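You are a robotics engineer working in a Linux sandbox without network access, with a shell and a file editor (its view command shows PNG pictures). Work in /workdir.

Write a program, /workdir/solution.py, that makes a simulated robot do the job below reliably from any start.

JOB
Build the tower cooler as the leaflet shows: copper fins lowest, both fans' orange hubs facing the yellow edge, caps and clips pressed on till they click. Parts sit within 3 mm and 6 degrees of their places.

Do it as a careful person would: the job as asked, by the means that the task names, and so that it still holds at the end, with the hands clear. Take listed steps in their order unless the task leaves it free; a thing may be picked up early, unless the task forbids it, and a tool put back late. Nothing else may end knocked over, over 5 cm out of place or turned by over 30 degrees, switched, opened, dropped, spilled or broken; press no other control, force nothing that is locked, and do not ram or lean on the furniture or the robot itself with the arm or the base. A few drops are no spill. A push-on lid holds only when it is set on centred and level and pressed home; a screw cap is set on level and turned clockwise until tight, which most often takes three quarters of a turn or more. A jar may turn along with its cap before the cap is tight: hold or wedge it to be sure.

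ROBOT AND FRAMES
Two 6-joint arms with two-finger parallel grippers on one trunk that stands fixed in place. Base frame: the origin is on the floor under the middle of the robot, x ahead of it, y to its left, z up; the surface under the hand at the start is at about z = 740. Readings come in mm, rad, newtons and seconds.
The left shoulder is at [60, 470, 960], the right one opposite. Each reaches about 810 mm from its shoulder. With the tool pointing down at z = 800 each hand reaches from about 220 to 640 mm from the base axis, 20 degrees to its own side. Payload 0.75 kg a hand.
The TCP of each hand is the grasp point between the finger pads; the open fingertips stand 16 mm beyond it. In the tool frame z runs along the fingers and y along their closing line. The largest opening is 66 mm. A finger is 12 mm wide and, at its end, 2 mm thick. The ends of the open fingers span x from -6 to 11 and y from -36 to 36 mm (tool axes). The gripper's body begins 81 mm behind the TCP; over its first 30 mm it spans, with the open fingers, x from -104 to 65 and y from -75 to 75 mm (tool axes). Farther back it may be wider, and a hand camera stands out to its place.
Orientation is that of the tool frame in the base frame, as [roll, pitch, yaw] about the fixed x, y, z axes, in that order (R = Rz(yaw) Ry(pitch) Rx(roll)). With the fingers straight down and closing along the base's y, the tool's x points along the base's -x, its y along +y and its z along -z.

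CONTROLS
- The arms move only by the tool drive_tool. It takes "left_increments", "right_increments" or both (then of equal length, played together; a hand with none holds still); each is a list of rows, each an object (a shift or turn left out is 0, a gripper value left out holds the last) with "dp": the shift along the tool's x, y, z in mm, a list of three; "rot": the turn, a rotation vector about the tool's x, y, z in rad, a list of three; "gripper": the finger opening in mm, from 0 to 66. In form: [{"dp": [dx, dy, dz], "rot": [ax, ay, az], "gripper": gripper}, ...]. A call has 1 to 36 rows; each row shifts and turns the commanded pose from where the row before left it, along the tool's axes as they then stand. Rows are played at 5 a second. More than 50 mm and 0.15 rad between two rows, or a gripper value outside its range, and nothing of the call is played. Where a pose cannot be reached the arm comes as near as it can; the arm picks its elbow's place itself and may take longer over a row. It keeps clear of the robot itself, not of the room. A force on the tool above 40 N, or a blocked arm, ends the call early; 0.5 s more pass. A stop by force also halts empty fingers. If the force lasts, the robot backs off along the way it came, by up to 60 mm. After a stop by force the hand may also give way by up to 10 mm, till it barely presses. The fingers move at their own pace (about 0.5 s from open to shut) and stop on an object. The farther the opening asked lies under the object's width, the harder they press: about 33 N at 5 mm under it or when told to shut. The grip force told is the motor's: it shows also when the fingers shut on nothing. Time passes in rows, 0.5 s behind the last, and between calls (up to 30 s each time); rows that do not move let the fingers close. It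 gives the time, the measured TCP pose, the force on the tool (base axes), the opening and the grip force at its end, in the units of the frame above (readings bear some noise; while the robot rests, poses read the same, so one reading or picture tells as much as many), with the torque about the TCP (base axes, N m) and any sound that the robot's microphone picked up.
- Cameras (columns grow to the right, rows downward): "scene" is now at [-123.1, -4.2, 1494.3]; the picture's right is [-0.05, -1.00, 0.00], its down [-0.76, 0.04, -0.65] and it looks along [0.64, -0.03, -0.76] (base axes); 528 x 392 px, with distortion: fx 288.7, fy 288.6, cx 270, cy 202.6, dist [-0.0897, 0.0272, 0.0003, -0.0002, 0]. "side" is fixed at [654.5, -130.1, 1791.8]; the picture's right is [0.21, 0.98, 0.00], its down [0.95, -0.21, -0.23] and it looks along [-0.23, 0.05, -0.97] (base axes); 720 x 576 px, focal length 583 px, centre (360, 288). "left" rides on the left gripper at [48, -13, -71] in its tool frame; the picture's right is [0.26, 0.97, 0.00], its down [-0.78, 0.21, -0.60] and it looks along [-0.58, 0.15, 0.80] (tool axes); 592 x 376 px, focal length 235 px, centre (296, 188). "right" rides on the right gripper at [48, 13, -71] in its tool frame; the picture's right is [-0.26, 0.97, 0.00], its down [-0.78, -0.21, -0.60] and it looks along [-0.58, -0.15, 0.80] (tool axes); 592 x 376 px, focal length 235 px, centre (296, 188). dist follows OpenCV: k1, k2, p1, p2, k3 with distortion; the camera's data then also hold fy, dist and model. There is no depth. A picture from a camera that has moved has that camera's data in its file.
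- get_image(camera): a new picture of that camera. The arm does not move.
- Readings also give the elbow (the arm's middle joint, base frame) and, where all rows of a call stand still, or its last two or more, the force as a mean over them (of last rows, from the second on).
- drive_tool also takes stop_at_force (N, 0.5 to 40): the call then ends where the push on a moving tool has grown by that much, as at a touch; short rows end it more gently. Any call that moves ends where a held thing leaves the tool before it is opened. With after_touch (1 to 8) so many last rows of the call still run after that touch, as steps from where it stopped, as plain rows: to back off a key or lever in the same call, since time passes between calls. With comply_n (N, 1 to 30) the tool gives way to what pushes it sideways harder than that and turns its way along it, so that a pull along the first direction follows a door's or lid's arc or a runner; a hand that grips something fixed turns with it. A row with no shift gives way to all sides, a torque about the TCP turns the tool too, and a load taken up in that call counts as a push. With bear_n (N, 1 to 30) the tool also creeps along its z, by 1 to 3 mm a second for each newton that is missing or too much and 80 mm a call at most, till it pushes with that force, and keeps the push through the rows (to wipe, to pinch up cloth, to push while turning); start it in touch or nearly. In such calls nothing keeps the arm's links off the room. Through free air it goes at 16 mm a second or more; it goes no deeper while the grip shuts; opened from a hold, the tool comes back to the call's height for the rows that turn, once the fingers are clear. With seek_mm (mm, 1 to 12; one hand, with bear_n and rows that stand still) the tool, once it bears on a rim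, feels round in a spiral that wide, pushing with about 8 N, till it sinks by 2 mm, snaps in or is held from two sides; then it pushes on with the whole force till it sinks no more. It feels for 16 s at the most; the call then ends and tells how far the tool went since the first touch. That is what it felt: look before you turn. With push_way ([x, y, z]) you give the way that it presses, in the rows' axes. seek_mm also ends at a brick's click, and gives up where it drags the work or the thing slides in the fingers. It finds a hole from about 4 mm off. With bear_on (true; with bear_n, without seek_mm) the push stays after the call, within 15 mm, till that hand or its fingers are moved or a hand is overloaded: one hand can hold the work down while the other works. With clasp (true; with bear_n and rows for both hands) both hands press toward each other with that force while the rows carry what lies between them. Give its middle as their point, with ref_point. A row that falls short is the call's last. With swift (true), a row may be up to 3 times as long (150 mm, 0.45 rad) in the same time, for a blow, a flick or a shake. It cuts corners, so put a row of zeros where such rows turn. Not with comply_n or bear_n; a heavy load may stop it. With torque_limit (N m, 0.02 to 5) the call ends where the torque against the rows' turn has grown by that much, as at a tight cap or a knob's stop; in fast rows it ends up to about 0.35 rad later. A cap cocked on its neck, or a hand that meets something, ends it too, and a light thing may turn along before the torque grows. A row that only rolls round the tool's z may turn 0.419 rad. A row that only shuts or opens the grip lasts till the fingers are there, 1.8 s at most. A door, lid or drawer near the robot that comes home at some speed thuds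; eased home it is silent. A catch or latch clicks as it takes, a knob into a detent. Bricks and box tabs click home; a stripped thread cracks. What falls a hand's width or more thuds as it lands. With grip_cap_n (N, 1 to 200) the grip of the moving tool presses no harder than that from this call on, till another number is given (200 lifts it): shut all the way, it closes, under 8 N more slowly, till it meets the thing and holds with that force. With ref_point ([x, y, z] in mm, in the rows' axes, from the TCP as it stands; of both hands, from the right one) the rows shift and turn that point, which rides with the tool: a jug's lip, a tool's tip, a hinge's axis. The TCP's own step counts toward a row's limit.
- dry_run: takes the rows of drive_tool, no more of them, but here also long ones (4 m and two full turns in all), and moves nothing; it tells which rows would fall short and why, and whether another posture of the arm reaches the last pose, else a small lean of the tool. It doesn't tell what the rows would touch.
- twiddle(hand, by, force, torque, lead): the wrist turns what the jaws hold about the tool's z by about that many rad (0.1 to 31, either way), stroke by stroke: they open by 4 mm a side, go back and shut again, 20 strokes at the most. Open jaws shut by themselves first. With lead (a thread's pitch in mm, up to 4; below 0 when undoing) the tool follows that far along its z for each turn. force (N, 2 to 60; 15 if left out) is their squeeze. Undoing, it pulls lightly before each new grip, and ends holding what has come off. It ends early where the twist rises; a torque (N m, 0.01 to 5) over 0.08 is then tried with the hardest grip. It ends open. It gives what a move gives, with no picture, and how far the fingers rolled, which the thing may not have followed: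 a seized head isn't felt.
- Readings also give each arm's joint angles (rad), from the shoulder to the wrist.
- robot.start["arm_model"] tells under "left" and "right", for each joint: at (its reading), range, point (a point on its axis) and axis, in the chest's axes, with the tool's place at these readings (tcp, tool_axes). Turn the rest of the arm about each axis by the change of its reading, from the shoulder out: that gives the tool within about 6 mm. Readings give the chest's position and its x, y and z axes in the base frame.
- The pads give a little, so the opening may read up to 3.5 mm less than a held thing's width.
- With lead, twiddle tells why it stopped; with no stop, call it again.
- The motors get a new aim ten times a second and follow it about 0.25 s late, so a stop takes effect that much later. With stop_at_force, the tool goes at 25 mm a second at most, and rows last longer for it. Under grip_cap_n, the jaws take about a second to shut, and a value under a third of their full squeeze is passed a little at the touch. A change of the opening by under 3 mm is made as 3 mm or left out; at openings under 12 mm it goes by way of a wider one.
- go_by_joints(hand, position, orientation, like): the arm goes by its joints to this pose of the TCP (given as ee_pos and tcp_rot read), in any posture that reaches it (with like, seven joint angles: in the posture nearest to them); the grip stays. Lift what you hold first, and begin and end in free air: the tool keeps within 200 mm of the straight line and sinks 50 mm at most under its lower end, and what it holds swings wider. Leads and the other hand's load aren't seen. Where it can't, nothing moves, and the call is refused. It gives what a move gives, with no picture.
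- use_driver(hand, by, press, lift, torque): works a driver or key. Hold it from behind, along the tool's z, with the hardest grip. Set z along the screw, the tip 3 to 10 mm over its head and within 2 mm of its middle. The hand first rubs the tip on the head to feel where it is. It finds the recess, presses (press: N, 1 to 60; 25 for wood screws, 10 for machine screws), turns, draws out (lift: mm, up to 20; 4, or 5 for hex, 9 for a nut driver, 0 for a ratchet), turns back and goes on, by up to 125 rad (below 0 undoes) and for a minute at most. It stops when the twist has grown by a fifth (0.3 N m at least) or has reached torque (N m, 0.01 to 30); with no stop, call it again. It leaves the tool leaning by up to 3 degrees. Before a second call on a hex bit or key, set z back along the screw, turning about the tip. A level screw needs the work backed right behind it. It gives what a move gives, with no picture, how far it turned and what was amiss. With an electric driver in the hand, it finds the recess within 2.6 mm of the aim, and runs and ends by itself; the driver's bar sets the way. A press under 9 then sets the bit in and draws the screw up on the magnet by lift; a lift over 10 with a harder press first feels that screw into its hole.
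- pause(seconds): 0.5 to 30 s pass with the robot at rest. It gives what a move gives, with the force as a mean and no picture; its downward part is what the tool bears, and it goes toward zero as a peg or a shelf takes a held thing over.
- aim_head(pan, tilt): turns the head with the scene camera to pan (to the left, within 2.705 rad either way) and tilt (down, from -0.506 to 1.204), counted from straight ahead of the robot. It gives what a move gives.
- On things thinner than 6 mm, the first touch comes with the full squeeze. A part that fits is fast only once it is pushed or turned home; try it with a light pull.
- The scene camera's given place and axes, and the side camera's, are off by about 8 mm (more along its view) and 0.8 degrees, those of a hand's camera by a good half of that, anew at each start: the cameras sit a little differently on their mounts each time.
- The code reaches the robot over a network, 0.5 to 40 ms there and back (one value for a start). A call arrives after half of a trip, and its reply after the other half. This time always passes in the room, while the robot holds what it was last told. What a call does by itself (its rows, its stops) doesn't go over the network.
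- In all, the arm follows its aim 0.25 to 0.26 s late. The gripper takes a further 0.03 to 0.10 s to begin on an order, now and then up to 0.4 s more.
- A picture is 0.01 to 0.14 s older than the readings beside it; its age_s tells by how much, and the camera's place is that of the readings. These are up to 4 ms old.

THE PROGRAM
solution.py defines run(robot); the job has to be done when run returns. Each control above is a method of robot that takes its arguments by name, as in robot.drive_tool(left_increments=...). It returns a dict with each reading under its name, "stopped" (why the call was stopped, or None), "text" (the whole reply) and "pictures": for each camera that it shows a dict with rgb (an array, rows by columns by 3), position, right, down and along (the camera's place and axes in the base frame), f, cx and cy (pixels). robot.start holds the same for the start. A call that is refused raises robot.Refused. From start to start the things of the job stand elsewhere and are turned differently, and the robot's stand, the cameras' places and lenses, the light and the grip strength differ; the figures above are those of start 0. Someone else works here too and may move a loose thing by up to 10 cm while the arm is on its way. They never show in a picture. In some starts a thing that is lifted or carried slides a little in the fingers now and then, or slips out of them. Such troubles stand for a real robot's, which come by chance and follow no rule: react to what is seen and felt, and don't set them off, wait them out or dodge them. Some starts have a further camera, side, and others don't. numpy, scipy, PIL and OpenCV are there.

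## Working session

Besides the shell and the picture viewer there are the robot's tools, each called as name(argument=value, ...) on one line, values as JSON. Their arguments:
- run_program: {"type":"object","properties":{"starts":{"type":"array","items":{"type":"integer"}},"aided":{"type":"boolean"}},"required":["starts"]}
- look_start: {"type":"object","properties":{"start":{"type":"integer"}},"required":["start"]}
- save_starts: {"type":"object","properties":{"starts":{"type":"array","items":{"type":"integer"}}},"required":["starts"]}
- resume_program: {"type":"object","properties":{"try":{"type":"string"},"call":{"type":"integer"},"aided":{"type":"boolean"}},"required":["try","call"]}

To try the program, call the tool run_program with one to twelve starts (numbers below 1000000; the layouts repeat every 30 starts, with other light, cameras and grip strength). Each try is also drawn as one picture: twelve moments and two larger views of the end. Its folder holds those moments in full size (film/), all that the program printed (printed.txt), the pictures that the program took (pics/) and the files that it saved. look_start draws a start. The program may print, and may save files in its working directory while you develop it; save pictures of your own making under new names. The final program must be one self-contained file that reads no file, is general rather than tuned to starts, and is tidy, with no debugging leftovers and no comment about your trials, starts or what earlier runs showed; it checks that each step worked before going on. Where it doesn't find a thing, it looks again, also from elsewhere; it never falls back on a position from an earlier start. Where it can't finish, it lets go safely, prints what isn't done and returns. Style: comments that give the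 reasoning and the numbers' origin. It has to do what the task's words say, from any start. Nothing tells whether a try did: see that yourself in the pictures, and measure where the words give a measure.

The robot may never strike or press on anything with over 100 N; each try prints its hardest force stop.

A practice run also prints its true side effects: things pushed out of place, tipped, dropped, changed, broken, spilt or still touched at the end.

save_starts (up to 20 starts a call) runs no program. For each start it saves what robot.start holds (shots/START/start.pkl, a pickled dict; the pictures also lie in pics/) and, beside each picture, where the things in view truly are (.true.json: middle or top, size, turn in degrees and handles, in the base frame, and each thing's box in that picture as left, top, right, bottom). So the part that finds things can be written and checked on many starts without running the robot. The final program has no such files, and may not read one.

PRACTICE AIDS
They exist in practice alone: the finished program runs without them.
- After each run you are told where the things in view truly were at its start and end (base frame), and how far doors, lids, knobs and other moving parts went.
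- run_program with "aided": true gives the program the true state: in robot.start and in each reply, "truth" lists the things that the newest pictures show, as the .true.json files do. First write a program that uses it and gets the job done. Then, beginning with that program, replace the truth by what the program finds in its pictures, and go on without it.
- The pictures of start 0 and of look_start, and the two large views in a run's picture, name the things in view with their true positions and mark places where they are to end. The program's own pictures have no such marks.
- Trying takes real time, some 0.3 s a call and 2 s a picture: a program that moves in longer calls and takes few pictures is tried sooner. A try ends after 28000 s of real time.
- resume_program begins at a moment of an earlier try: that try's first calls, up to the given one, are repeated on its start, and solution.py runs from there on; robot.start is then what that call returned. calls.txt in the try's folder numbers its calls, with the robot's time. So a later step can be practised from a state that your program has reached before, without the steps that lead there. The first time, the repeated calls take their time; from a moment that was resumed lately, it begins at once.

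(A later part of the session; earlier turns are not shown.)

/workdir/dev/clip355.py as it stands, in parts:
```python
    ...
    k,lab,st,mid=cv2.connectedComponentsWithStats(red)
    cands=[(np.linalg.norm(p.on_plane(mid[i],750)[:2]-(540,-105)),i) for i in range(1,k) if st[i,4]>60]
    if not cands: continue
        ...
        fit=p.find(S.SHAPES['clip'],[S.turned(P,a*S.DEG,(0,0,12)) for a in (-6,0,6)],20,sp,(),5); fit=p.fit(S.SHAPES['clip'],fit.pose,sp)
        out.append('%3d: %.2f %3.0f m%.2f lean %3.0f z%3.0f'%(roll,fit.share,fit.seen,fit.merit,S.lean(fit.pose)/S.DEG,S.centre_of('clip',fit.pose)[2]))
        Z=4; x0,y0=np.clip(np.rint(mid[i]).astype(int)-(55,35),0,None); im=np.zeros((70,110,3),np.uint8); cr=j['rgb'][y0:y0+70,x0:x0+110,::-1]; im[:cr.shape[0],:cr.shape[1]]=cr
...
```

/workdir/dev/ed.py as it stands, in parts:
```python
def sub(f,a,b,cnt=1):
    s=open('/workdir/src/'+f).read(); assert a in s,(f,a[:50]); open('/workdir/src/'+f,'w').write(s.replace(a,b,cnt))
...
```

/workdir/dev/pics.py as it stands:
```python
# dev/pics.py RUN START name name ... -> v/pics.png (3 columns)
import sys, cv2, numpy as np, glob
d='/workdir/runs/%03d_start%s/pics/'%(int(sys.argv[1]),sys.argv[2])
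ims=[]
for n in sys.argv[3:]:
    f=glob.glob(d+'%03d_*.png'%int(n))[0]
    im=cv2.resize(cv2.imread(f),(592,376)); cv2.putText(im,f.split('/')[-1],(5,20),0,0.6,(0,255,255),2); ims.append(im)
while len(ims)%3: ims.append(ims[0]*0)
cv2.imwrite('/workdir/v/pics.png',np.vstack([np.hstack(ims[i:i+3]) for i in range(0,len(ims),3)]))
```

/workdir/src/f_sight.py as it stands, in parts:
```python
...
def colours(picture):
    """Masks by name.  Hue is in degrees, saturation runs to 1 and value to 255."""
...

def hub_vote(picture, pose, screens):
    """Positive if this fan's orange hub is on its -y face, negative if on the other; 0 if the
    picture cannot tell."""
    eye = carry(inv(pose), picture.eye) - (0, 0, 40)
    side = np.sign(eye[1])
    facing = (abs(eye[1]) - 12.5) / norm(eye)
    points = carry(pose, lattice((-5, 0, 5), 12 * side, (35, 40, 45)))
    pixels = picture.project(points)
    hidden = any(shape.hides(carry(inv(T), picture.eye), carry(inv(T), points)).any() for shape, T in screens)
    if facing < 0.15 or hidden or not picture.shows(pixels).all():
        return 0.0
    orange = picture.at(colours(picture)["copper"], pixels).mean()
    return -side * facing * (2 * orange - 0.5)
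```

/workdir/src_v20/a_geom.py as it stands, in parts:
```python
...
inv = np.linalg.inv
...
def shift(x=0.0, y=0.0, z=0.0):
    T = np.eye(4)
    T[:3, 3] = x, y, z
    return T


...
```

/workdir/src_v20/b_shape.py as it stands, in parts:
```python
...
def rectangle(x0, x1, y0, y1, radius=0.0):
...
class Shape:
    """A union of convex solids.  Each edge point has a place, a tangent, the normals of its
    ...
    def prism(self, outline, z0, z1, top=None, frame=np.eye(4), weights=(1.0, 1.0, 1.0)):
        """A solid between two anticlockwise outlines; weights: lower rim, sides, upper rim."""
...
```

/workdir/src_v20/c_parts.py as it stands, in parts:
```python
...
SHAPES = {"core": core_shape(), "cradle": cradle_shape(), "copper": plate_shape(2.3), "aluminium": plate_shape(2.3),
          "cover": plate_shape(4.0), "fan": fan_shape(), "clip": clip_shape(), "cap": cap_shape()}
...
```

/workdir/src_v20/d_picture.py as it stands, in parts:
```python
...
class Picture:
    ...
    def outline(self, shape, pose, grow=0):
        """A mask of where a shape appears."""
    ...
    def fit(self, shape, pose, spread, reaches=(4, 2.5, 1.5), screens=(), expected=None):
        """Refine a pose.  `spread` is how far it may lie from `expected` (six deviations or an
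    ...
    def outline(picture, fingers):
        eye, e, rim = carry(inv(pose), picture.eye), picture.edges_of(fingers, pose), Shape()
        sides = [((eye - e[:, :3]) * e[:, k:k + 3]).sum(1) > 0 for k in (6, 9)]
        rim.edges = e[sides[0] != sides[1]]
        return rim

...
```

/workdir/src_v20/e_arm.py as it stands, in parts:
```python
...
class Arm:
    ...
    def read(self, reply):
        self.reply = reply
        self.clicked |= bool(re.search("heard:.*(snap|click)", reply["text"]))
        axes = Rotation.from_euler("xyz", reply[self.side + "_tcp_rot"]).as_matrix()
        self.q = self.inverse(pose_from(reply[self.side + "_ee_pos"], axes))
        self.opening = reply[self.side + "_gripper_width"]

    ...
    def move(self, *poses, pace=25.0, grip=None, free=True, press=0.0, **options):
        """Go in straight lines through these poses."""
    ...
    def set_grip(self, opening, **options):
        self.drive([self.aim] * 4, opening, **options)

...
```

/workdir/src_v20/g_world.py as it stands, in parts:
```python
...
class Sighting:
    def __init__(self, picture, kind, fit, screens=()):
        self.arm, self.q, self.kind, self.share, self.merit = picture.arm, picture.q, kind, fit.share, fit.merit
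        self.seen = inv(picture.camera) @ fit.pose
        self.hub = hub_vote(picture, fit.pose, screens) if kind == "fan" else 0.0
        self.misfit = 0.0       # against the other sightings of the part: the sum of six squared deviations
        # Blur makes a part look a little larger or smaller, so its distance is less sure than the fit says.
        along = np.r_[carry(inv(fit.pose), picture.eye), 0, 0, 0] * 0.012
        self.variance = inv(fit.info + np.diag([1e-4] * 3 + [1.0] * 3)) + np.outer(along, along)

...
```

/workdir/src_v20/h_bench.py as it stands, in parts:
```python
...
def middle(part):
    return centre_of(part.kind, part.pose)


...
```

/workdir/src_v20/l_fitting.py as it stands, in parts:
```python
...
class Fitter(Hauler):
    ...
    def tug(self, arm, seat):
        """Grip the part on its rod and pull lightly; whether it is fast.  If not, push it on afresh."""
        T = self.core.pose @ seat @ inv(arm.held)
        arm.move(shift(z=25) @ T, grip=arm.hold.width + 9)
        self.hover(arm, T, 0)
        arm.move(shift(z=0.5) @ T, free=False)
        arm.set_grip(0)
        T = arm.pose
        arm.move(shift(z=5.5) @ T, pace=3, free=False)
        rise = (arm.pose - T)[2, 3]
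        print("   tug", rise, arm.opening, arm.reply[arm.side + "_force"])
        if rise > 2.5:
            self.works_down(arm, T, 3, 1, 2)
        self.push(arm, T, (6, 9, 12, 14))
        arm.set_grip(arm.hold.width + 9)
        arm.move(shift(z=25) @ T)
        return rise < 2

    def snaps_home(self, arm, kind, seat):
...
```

View /workdir/v/pics.png

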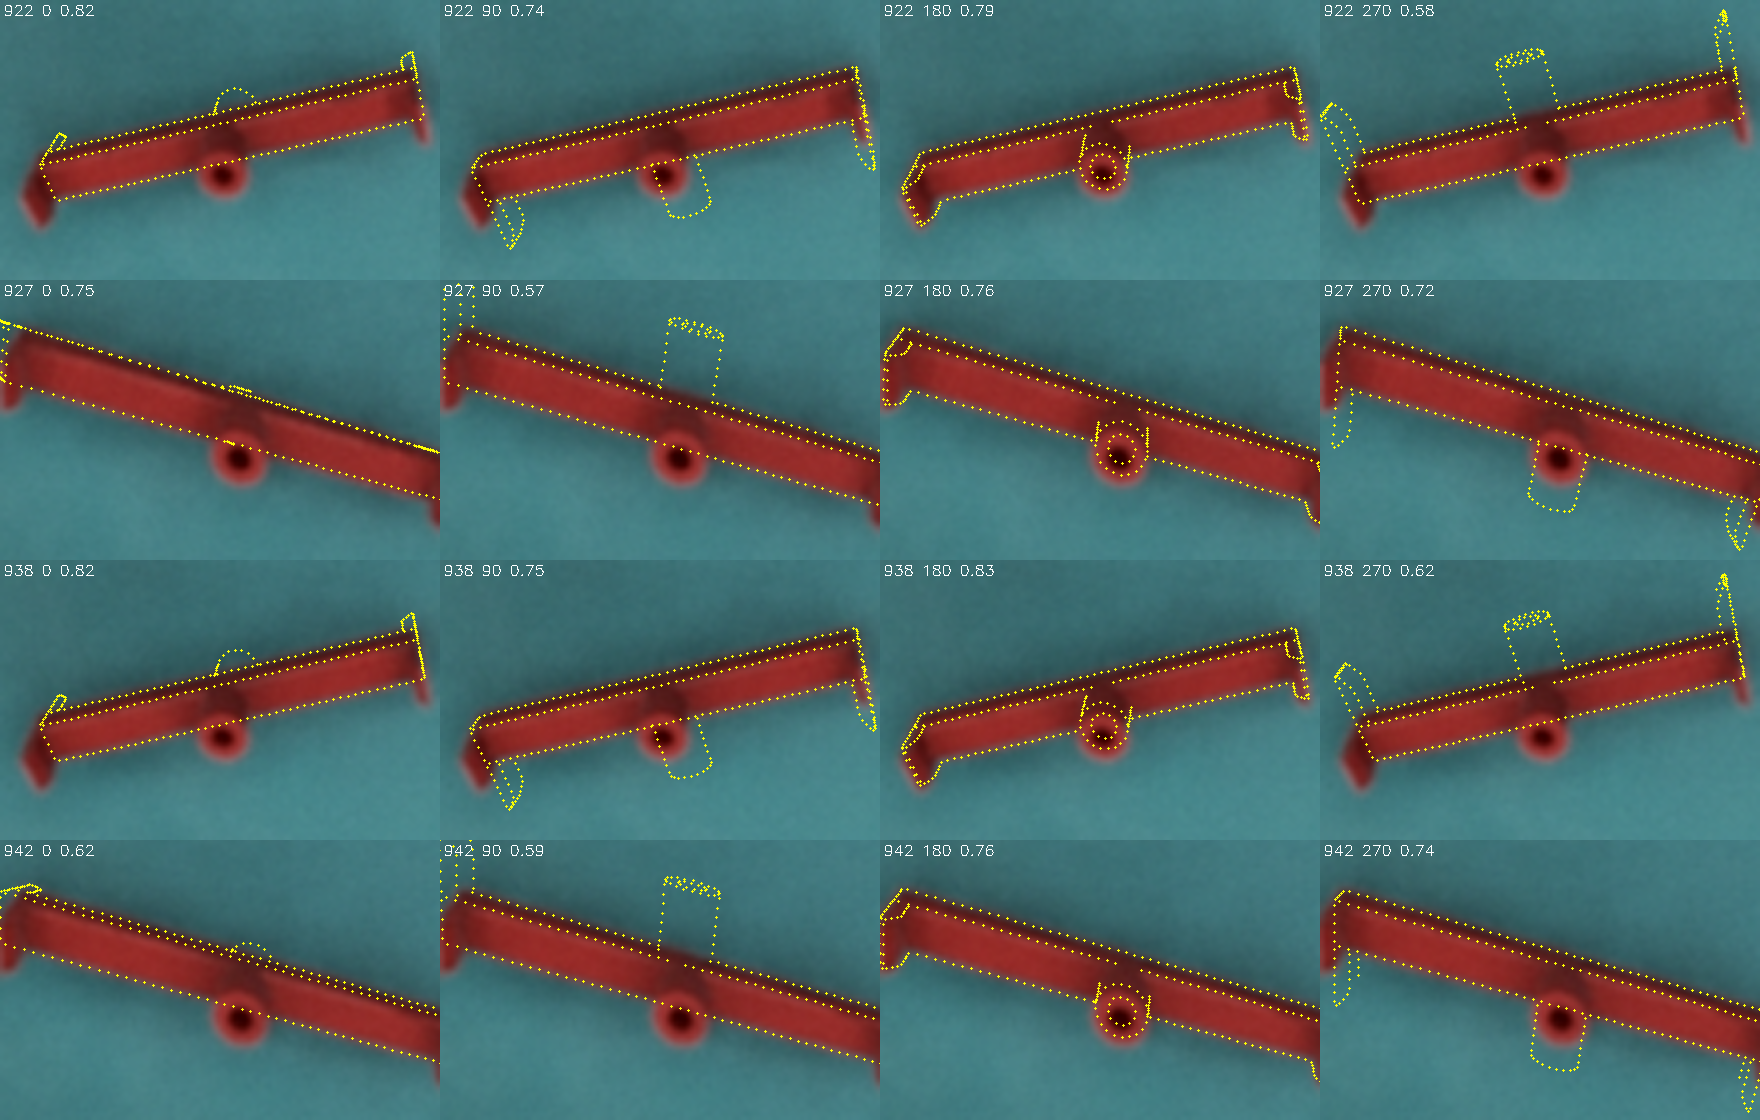

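```bash
cd /workdir && python - <<'EOF'
exec(open('/workdir/dev/ed.py').read())
sub('f_sight.py','''def hub_vote(''','''def socket_match(picture, pose):
    """From 0 to 1, how well a clip's outline covers what is red round its middle.  The bar's long
    edges fit about as well however it is rolled; only the socket tells which way up it is."""
    window = (picture.outline(Shape().prism(rectangle(-28, 28, -9, 9), -8, 47), pose) > 0) & (picture.blind == 0)
    model, red = picture.outline(SHAPES["clip"], pose)[window] > 0, binary_fill_holes(colours(picture)["red"])[window]
    return ((model & red).sum() + 1) / ((model | red).sum() + 1)


def hub_vote(''')
sub('g_world.py','''        self.seen = inv(picture.camera) @ fit.pose
''','''        self.seen = inv(picture.camera) @ fit.pose
        if kind == "clip":
            self.merit *= socket_match(picture, fit.pose)
''')
sub('l_fitting.py','''        arm.set_grip(0)
        T = arm.pose
        arm.move(shift(z=5.5) @ T, pace=3, free=False)
''','''        arm.set_grip(0)
        T, alone = arm.pose, -4 < arm.opening - arm.hold.width < 1      # a bare rod in the fingers would not give either
        arm.move(shift(z=5.5) @ T, pace=3, free=False)
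''')
sub('l_fitting.py','''        return rise < 2
''','''        return alone and rise < 2
''')
EOF
./mk.sh; sed -i "s/m%.2f lean/m%.2f iou %.2f lean/; s/fit.merit,S.lean/fit.merit,S.socket_match(p,fit.pose),S.lean/; s/(540,-105)/(510,-35)/" dev/clip355.py; python dev/clip355.py 897 900 902 905 907 909 911 913 915 918 920 922 925 927 929 931 934 936 938 940 942 2>&1 | sed 's/ lean */ L/g' | cut -c1-200; grep -h "tug" runs/*/debug.txt 2>/dev/null | tail -30 | cut -c1-100
```

```text
897   0: 0.79 246 m4.13 iou 0.74 L22 z748 |  90: 0.47 274 m2.53 iou 0.39 L67 z730 | 180: 0.68 255 m3.61 iou 0.79 L166 z746 | 270: 0.65 287 m3.54 iou 0.73 L107 z769
900   0: 0.81 270 m4.34 iou 0.78 L22 z755 |  90: 0.64 263 m3.42 iou 0.63 L71 z775 | 180: 0.71 212 m3.54 iou 0.76 L158 z757 | 270: 0.58 288 m3.15 iou 0.63 L109 z775
902   0: 0.77 265 m4.09 iou 0.67 L34 z718 |  90: 0.64 257 m3.38 iou 0.46 L77 z719 | 180: 0.80 286 m4.37 iou 0.80 L170 z728 | 270: 0.68 265 m3.61 iou 0.71 L107 z742
905   0: 0.78 244 m4.06 iou 0.73 L17 z756 |  90: 0.60 287 m3.28 iou 0.73 L98 z760 | 180: 0.70 256 m3.70 iou 0.84 L171 z749 | 270: 0.56 246 m2.93 iou 0.36 L70 z748
907   0: 0.75 239 m3.85 iou 0.70 L20 z747 |  90: 0.75 286 m4.08 iou 0.75 L99 z752 | 180: 0.83 285 m4.52 iou 0.87 L172 z752 | 270: 0.59 262 m3.12 iou 0.54 L81 z752
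909   0: 0.74 267 m3.97 iou 0.81 L24 z765 |  90: 0.69 286 m3.76 iou 0.75 L97 z754 | 180: 0.75 256 m3.94 iou 0.90 L172 z749 | 270: 0.52 260 m2.78 iou 0.47 L82 z758
911   0: 0.68 239 m3.53 iou 0.68 L12 z747 |  90: 0.58 259 m3.07 iou 0.49 L81 z756 | 180: 0.78 255 m4.09 iou 0.87 L173 z751 | 270: 0.73 268 m3.88 iou 0.76 L98 z744
913   0: 0.75 264 m3.97 iou 0.82 L13 z750 |  90: 0.60 288 m3.26 iou 0.73 L101 z766 | 180: 0.68 286 m3.69 iou 0.90 L177 z752 | 270: 0.55 268 m2.92 iou 0.65 L78 z765
915   0: 0.80 165 m3.69 iou 0.87 L12 z745 |  90: 0.59 214 m2.94 iou 0.71 L101 z758 | 180: 0.74 282 m4.02 iou 0.92 L178 z754 | 270: 0.62 272 m3.31 iou 0.62 L86 z753
918   0: 0.75 264 m3.98 iou 0.77 L20 z753 |  90: 0.50 261 m2.65 iou 0.30 L67 z748 | 180: 0.70 255 m3.72 iou 0.84 L172 z747 | 270: 0.58 287 m3.16 iou 0.72 L103 z767
920   0: 0.74 263 m3.95 iou 0.73 L19 z753 |  90: 0.55 287 m3.02 iou 0.70 L103 z774 | 180: 0.70 256 m3.72 iou 0.87 L171 z749 | 270: 0.39 288 m2.14 iou 0.32 L68 z754
922   0: 0.82 264 m4.36 iou 0.68 L8 z735 |  90: 0.74 285 m4.06 iou 0.75 L99 z751 | 180: 0.79 251 m4.17 iou 0.90 L173 z752 | 270: 0.58 256 m3.09 iou 0.52 L80 z749
925   0: 0.74 244 m3.83 iou 0.75 L20 z749 |  90: 0.69 270 m3.70 iou 0.71 L97 z744 | 180: 0.74 255 m3.91 iou 0.87 L173 z749 | 270: 0.55 236 m2.86 iou 0.47 L67 z742
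927   0: 0.75 244 m3.88 iou 0.76 L28 z758 |  90: 0.57 258 m3.03 iou 0.47 L81 z755 | 180: 0.76 255 m4.00 iou 0.88 L173 z750 | 270: 0.72 271 m3.86 iou 0.81 L98 z747
929   0: 0.74 264 m3.95 iou 0.81 L16 z749 |  90: 0.62 288 m3.38 iou 0.76 L103 z767 | 180: 0.70 286 m3.80 iou 0.91 L177 z752 | 270: 0.54 216 m2.71 iou 0.65 L75 z768
931   0: 0.78 158 m3.55 iou 0.86 L10 z746 |  90: 0.59 216 m2.96 iou 0.73 L96 z758 | 180: 0.71 284 m3.89 iou 0.91 L177 z753 | 270: 0.55 216 m2.73 iou 0.64 L84 z757
934   0: 0.75 264 m3.98 iou 0.74 L19 z750 |  90: 0.55 289 m3.04 iou 0.53 L81 z753 | 180: 0.74 255 m3.88 iou 0.88 L172 z748 | 270: 0.58 287 m3.19 iou 0.73 L100 z763
936   0: 0.74 227 m3.78 iou 0.77 L19 z763 |  90: 0.67 271 m3.60 iou 0.68 L97 z757 | 180: 0.71 255 m3.77 iou 0.89 L173 z749 | 270: 0.58 239 m2.99 iou 0.49 L83 z755
938   0: 0.82 266 m4.39 iou 0.70 L10 z734 |  90: 0.75 285 m4.11 iou 0.74 L101 z751 | 180: 0.83 285 m4.50 iou 0.87 L171 z751 | 270: 0.62 287 m3.41 iou 0.54 L81 z741
940   0: 0.74 266 m3.93 iou 0.77 L22 z759 |  90: 0.69 271 m3.69 iou 0.67 L98 z761 | 180: 0.73 255 m3.87 iou 0.89 L175 z750 | 270: 0.56 258 m2.98 iou 0.54 L82 z755
942   0: 0.62 239 m3.21 iou 0.71 L16 z750 |  90: 0.59 259 m3.11 iou 0.52 L80 z756 | 180: 0.76 255 m3.99 iou 0.89 L174 z752 | 270: 0.74 263 m3.93 iou 0.78 L98 z745
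 919    tug 5.134002161931335 10.9 [0.0, 0.9, -1.9]
 955    tug 5.061304117627401 10.9 [-1.2, -0.6, -1.1]
 989    tug 6.010347251816597 10.9 [0.6, 0.9, -2.1]
```

```bash
cd /workdir && python - <<'EOF'
exec(open('/workdir/dev/ed.py').read())
sub('g_world.py','self.merit *= socket_match(picture, fit.pose)','self.merit *= socket_match(picture, fit.pose) ** 2')
sub('l_fitting.py','arm.hold.width < 1      # a bare rod in the fingers would not give either','arm.hold.width < 2      # a bare rod in the fingers would not give either')
EOF
cat runs/093_start348/printed.txt | cut -c1-200; ls runs/093_start348/pics/*.png | xargs -n1 basename | sort -n | tail -72 | sed 's/.png//' | tr '\n' ' '; cat exp/e91.py
```

```text
Once more, as the left arm stopped in row 6 (left hand): the held thing left the tool.
Once more, as the left arm stopped in row 28 (left hand): the held thing left the tool.
Once more, as the fingers missed the copper.
Once more, as the copper is not where it was.
Once more, as the fingers missed the copper.
Once more, as the copper had to be pushed free.
Stopped, as no copper can be found that lies fit for a grip.
Not put on: copper, aluminium, aluminium, aluminium, aluminium, cover, cap, cap, cap, cap, fan, fan, clip, clip.
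145_left 148_left 150_left 152_left 159_left 165_left 167_left 169_left 172_left 174_left 180_left 183_left 196_left 198_left 200_left 209_left 211_left 214_left 217_left 219_left 221_left 223_left 226_left 228_left 244_left 247_left 249_left 251_left 253_left 255_left 258_left 260_left 262_left 266_right 268_right 270_right 272_right 274_right 276_right 278_right 280_right 282_right 285_right 287_right 290_left 292_left 294_left 296_left 299_left 301_left 304_right 306_right 308_right 310_right 313_right 315_right 317_right 319_right 321_right 323_right 325_right 327_right 329_right 331_right 334_right 336_right 339_left 341_left 343_left 345_left 347_left 350_left def run(robot):
    r = Logged(robot); b = load_state(r, 86, 343, 740); r.n = 669
    for arm in b.arms:
        arm.read(robot.start); arm.aim = arm.q - sag(arm.q); arm.grip = arm.opening
    arm = b.arms[0]; arm.grip = 0
    b.core.pose = shift(1.5, -5, 0) @ turned(b.core.pose, -1 * DEG)
    part = [p for p in b.loose if p.kind == 'clip'][0]; b.take_away(part)
    kind, seat = STEPS[15]
    grip = min((Grip(OVER_BAR, f, 0) for f in (0,)), key=lambda g: 0)
    seat = min((seat @ turn(z=a * DEG) for a in (0, 180)), key=lambda s: norm(offset(b.core.pose @ s, arm.pose @ grip.held)[3:]))
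    arm.take(part, grip, grip.held)
    print('  held', offset(b.core.pose @ seat, arm.pose @ arm.grasp) * (1, 1, 1, 57, 57, 57))
    try:
        b.regard_load(arm); print('lean', lean(arm.pose @ arm.grasp) / DEG)
    except Trouble as e: print('trouble', e)
    part.pose = b.core.pose @ seat; b.lost.append(part); b.let_go(arm, 8)
    on = b.is_on(arm, part, seat, True); b.lost.remove(part)
    print('on', on, middle(part), lean(part.pose) / DEG, tru(r, 'clip'))
    save_state(b, r.n)
    job(r, b, 16, survey=False)
```

View /workdir/runs/093_start348/film.png

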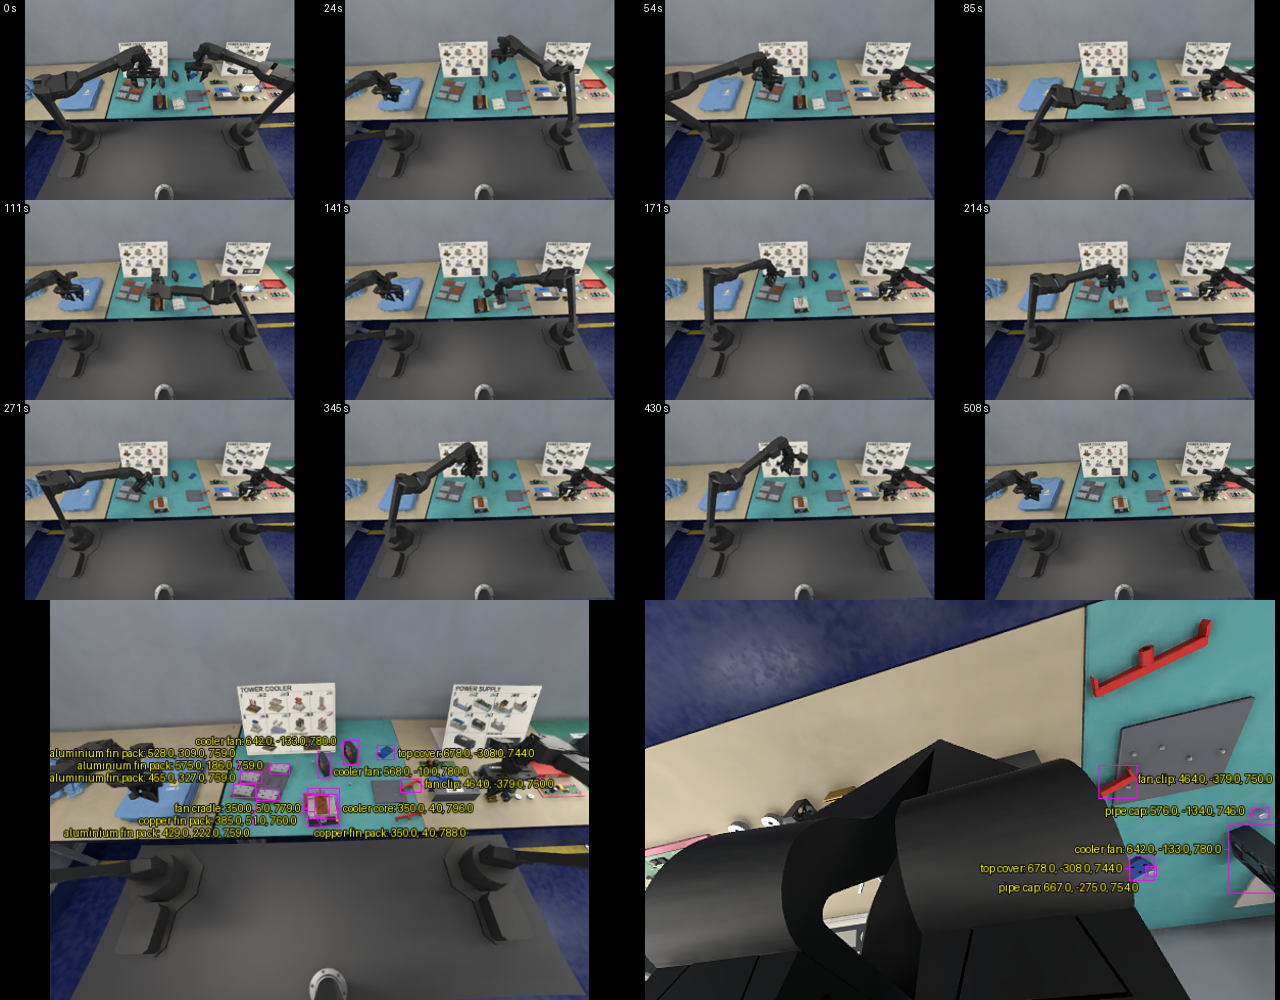

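```bash
cd /workdir && python dev/pics.py 093 348 198 200 209 211 214 217 219 221 223 226 228 244
```

```text
(no output)
```

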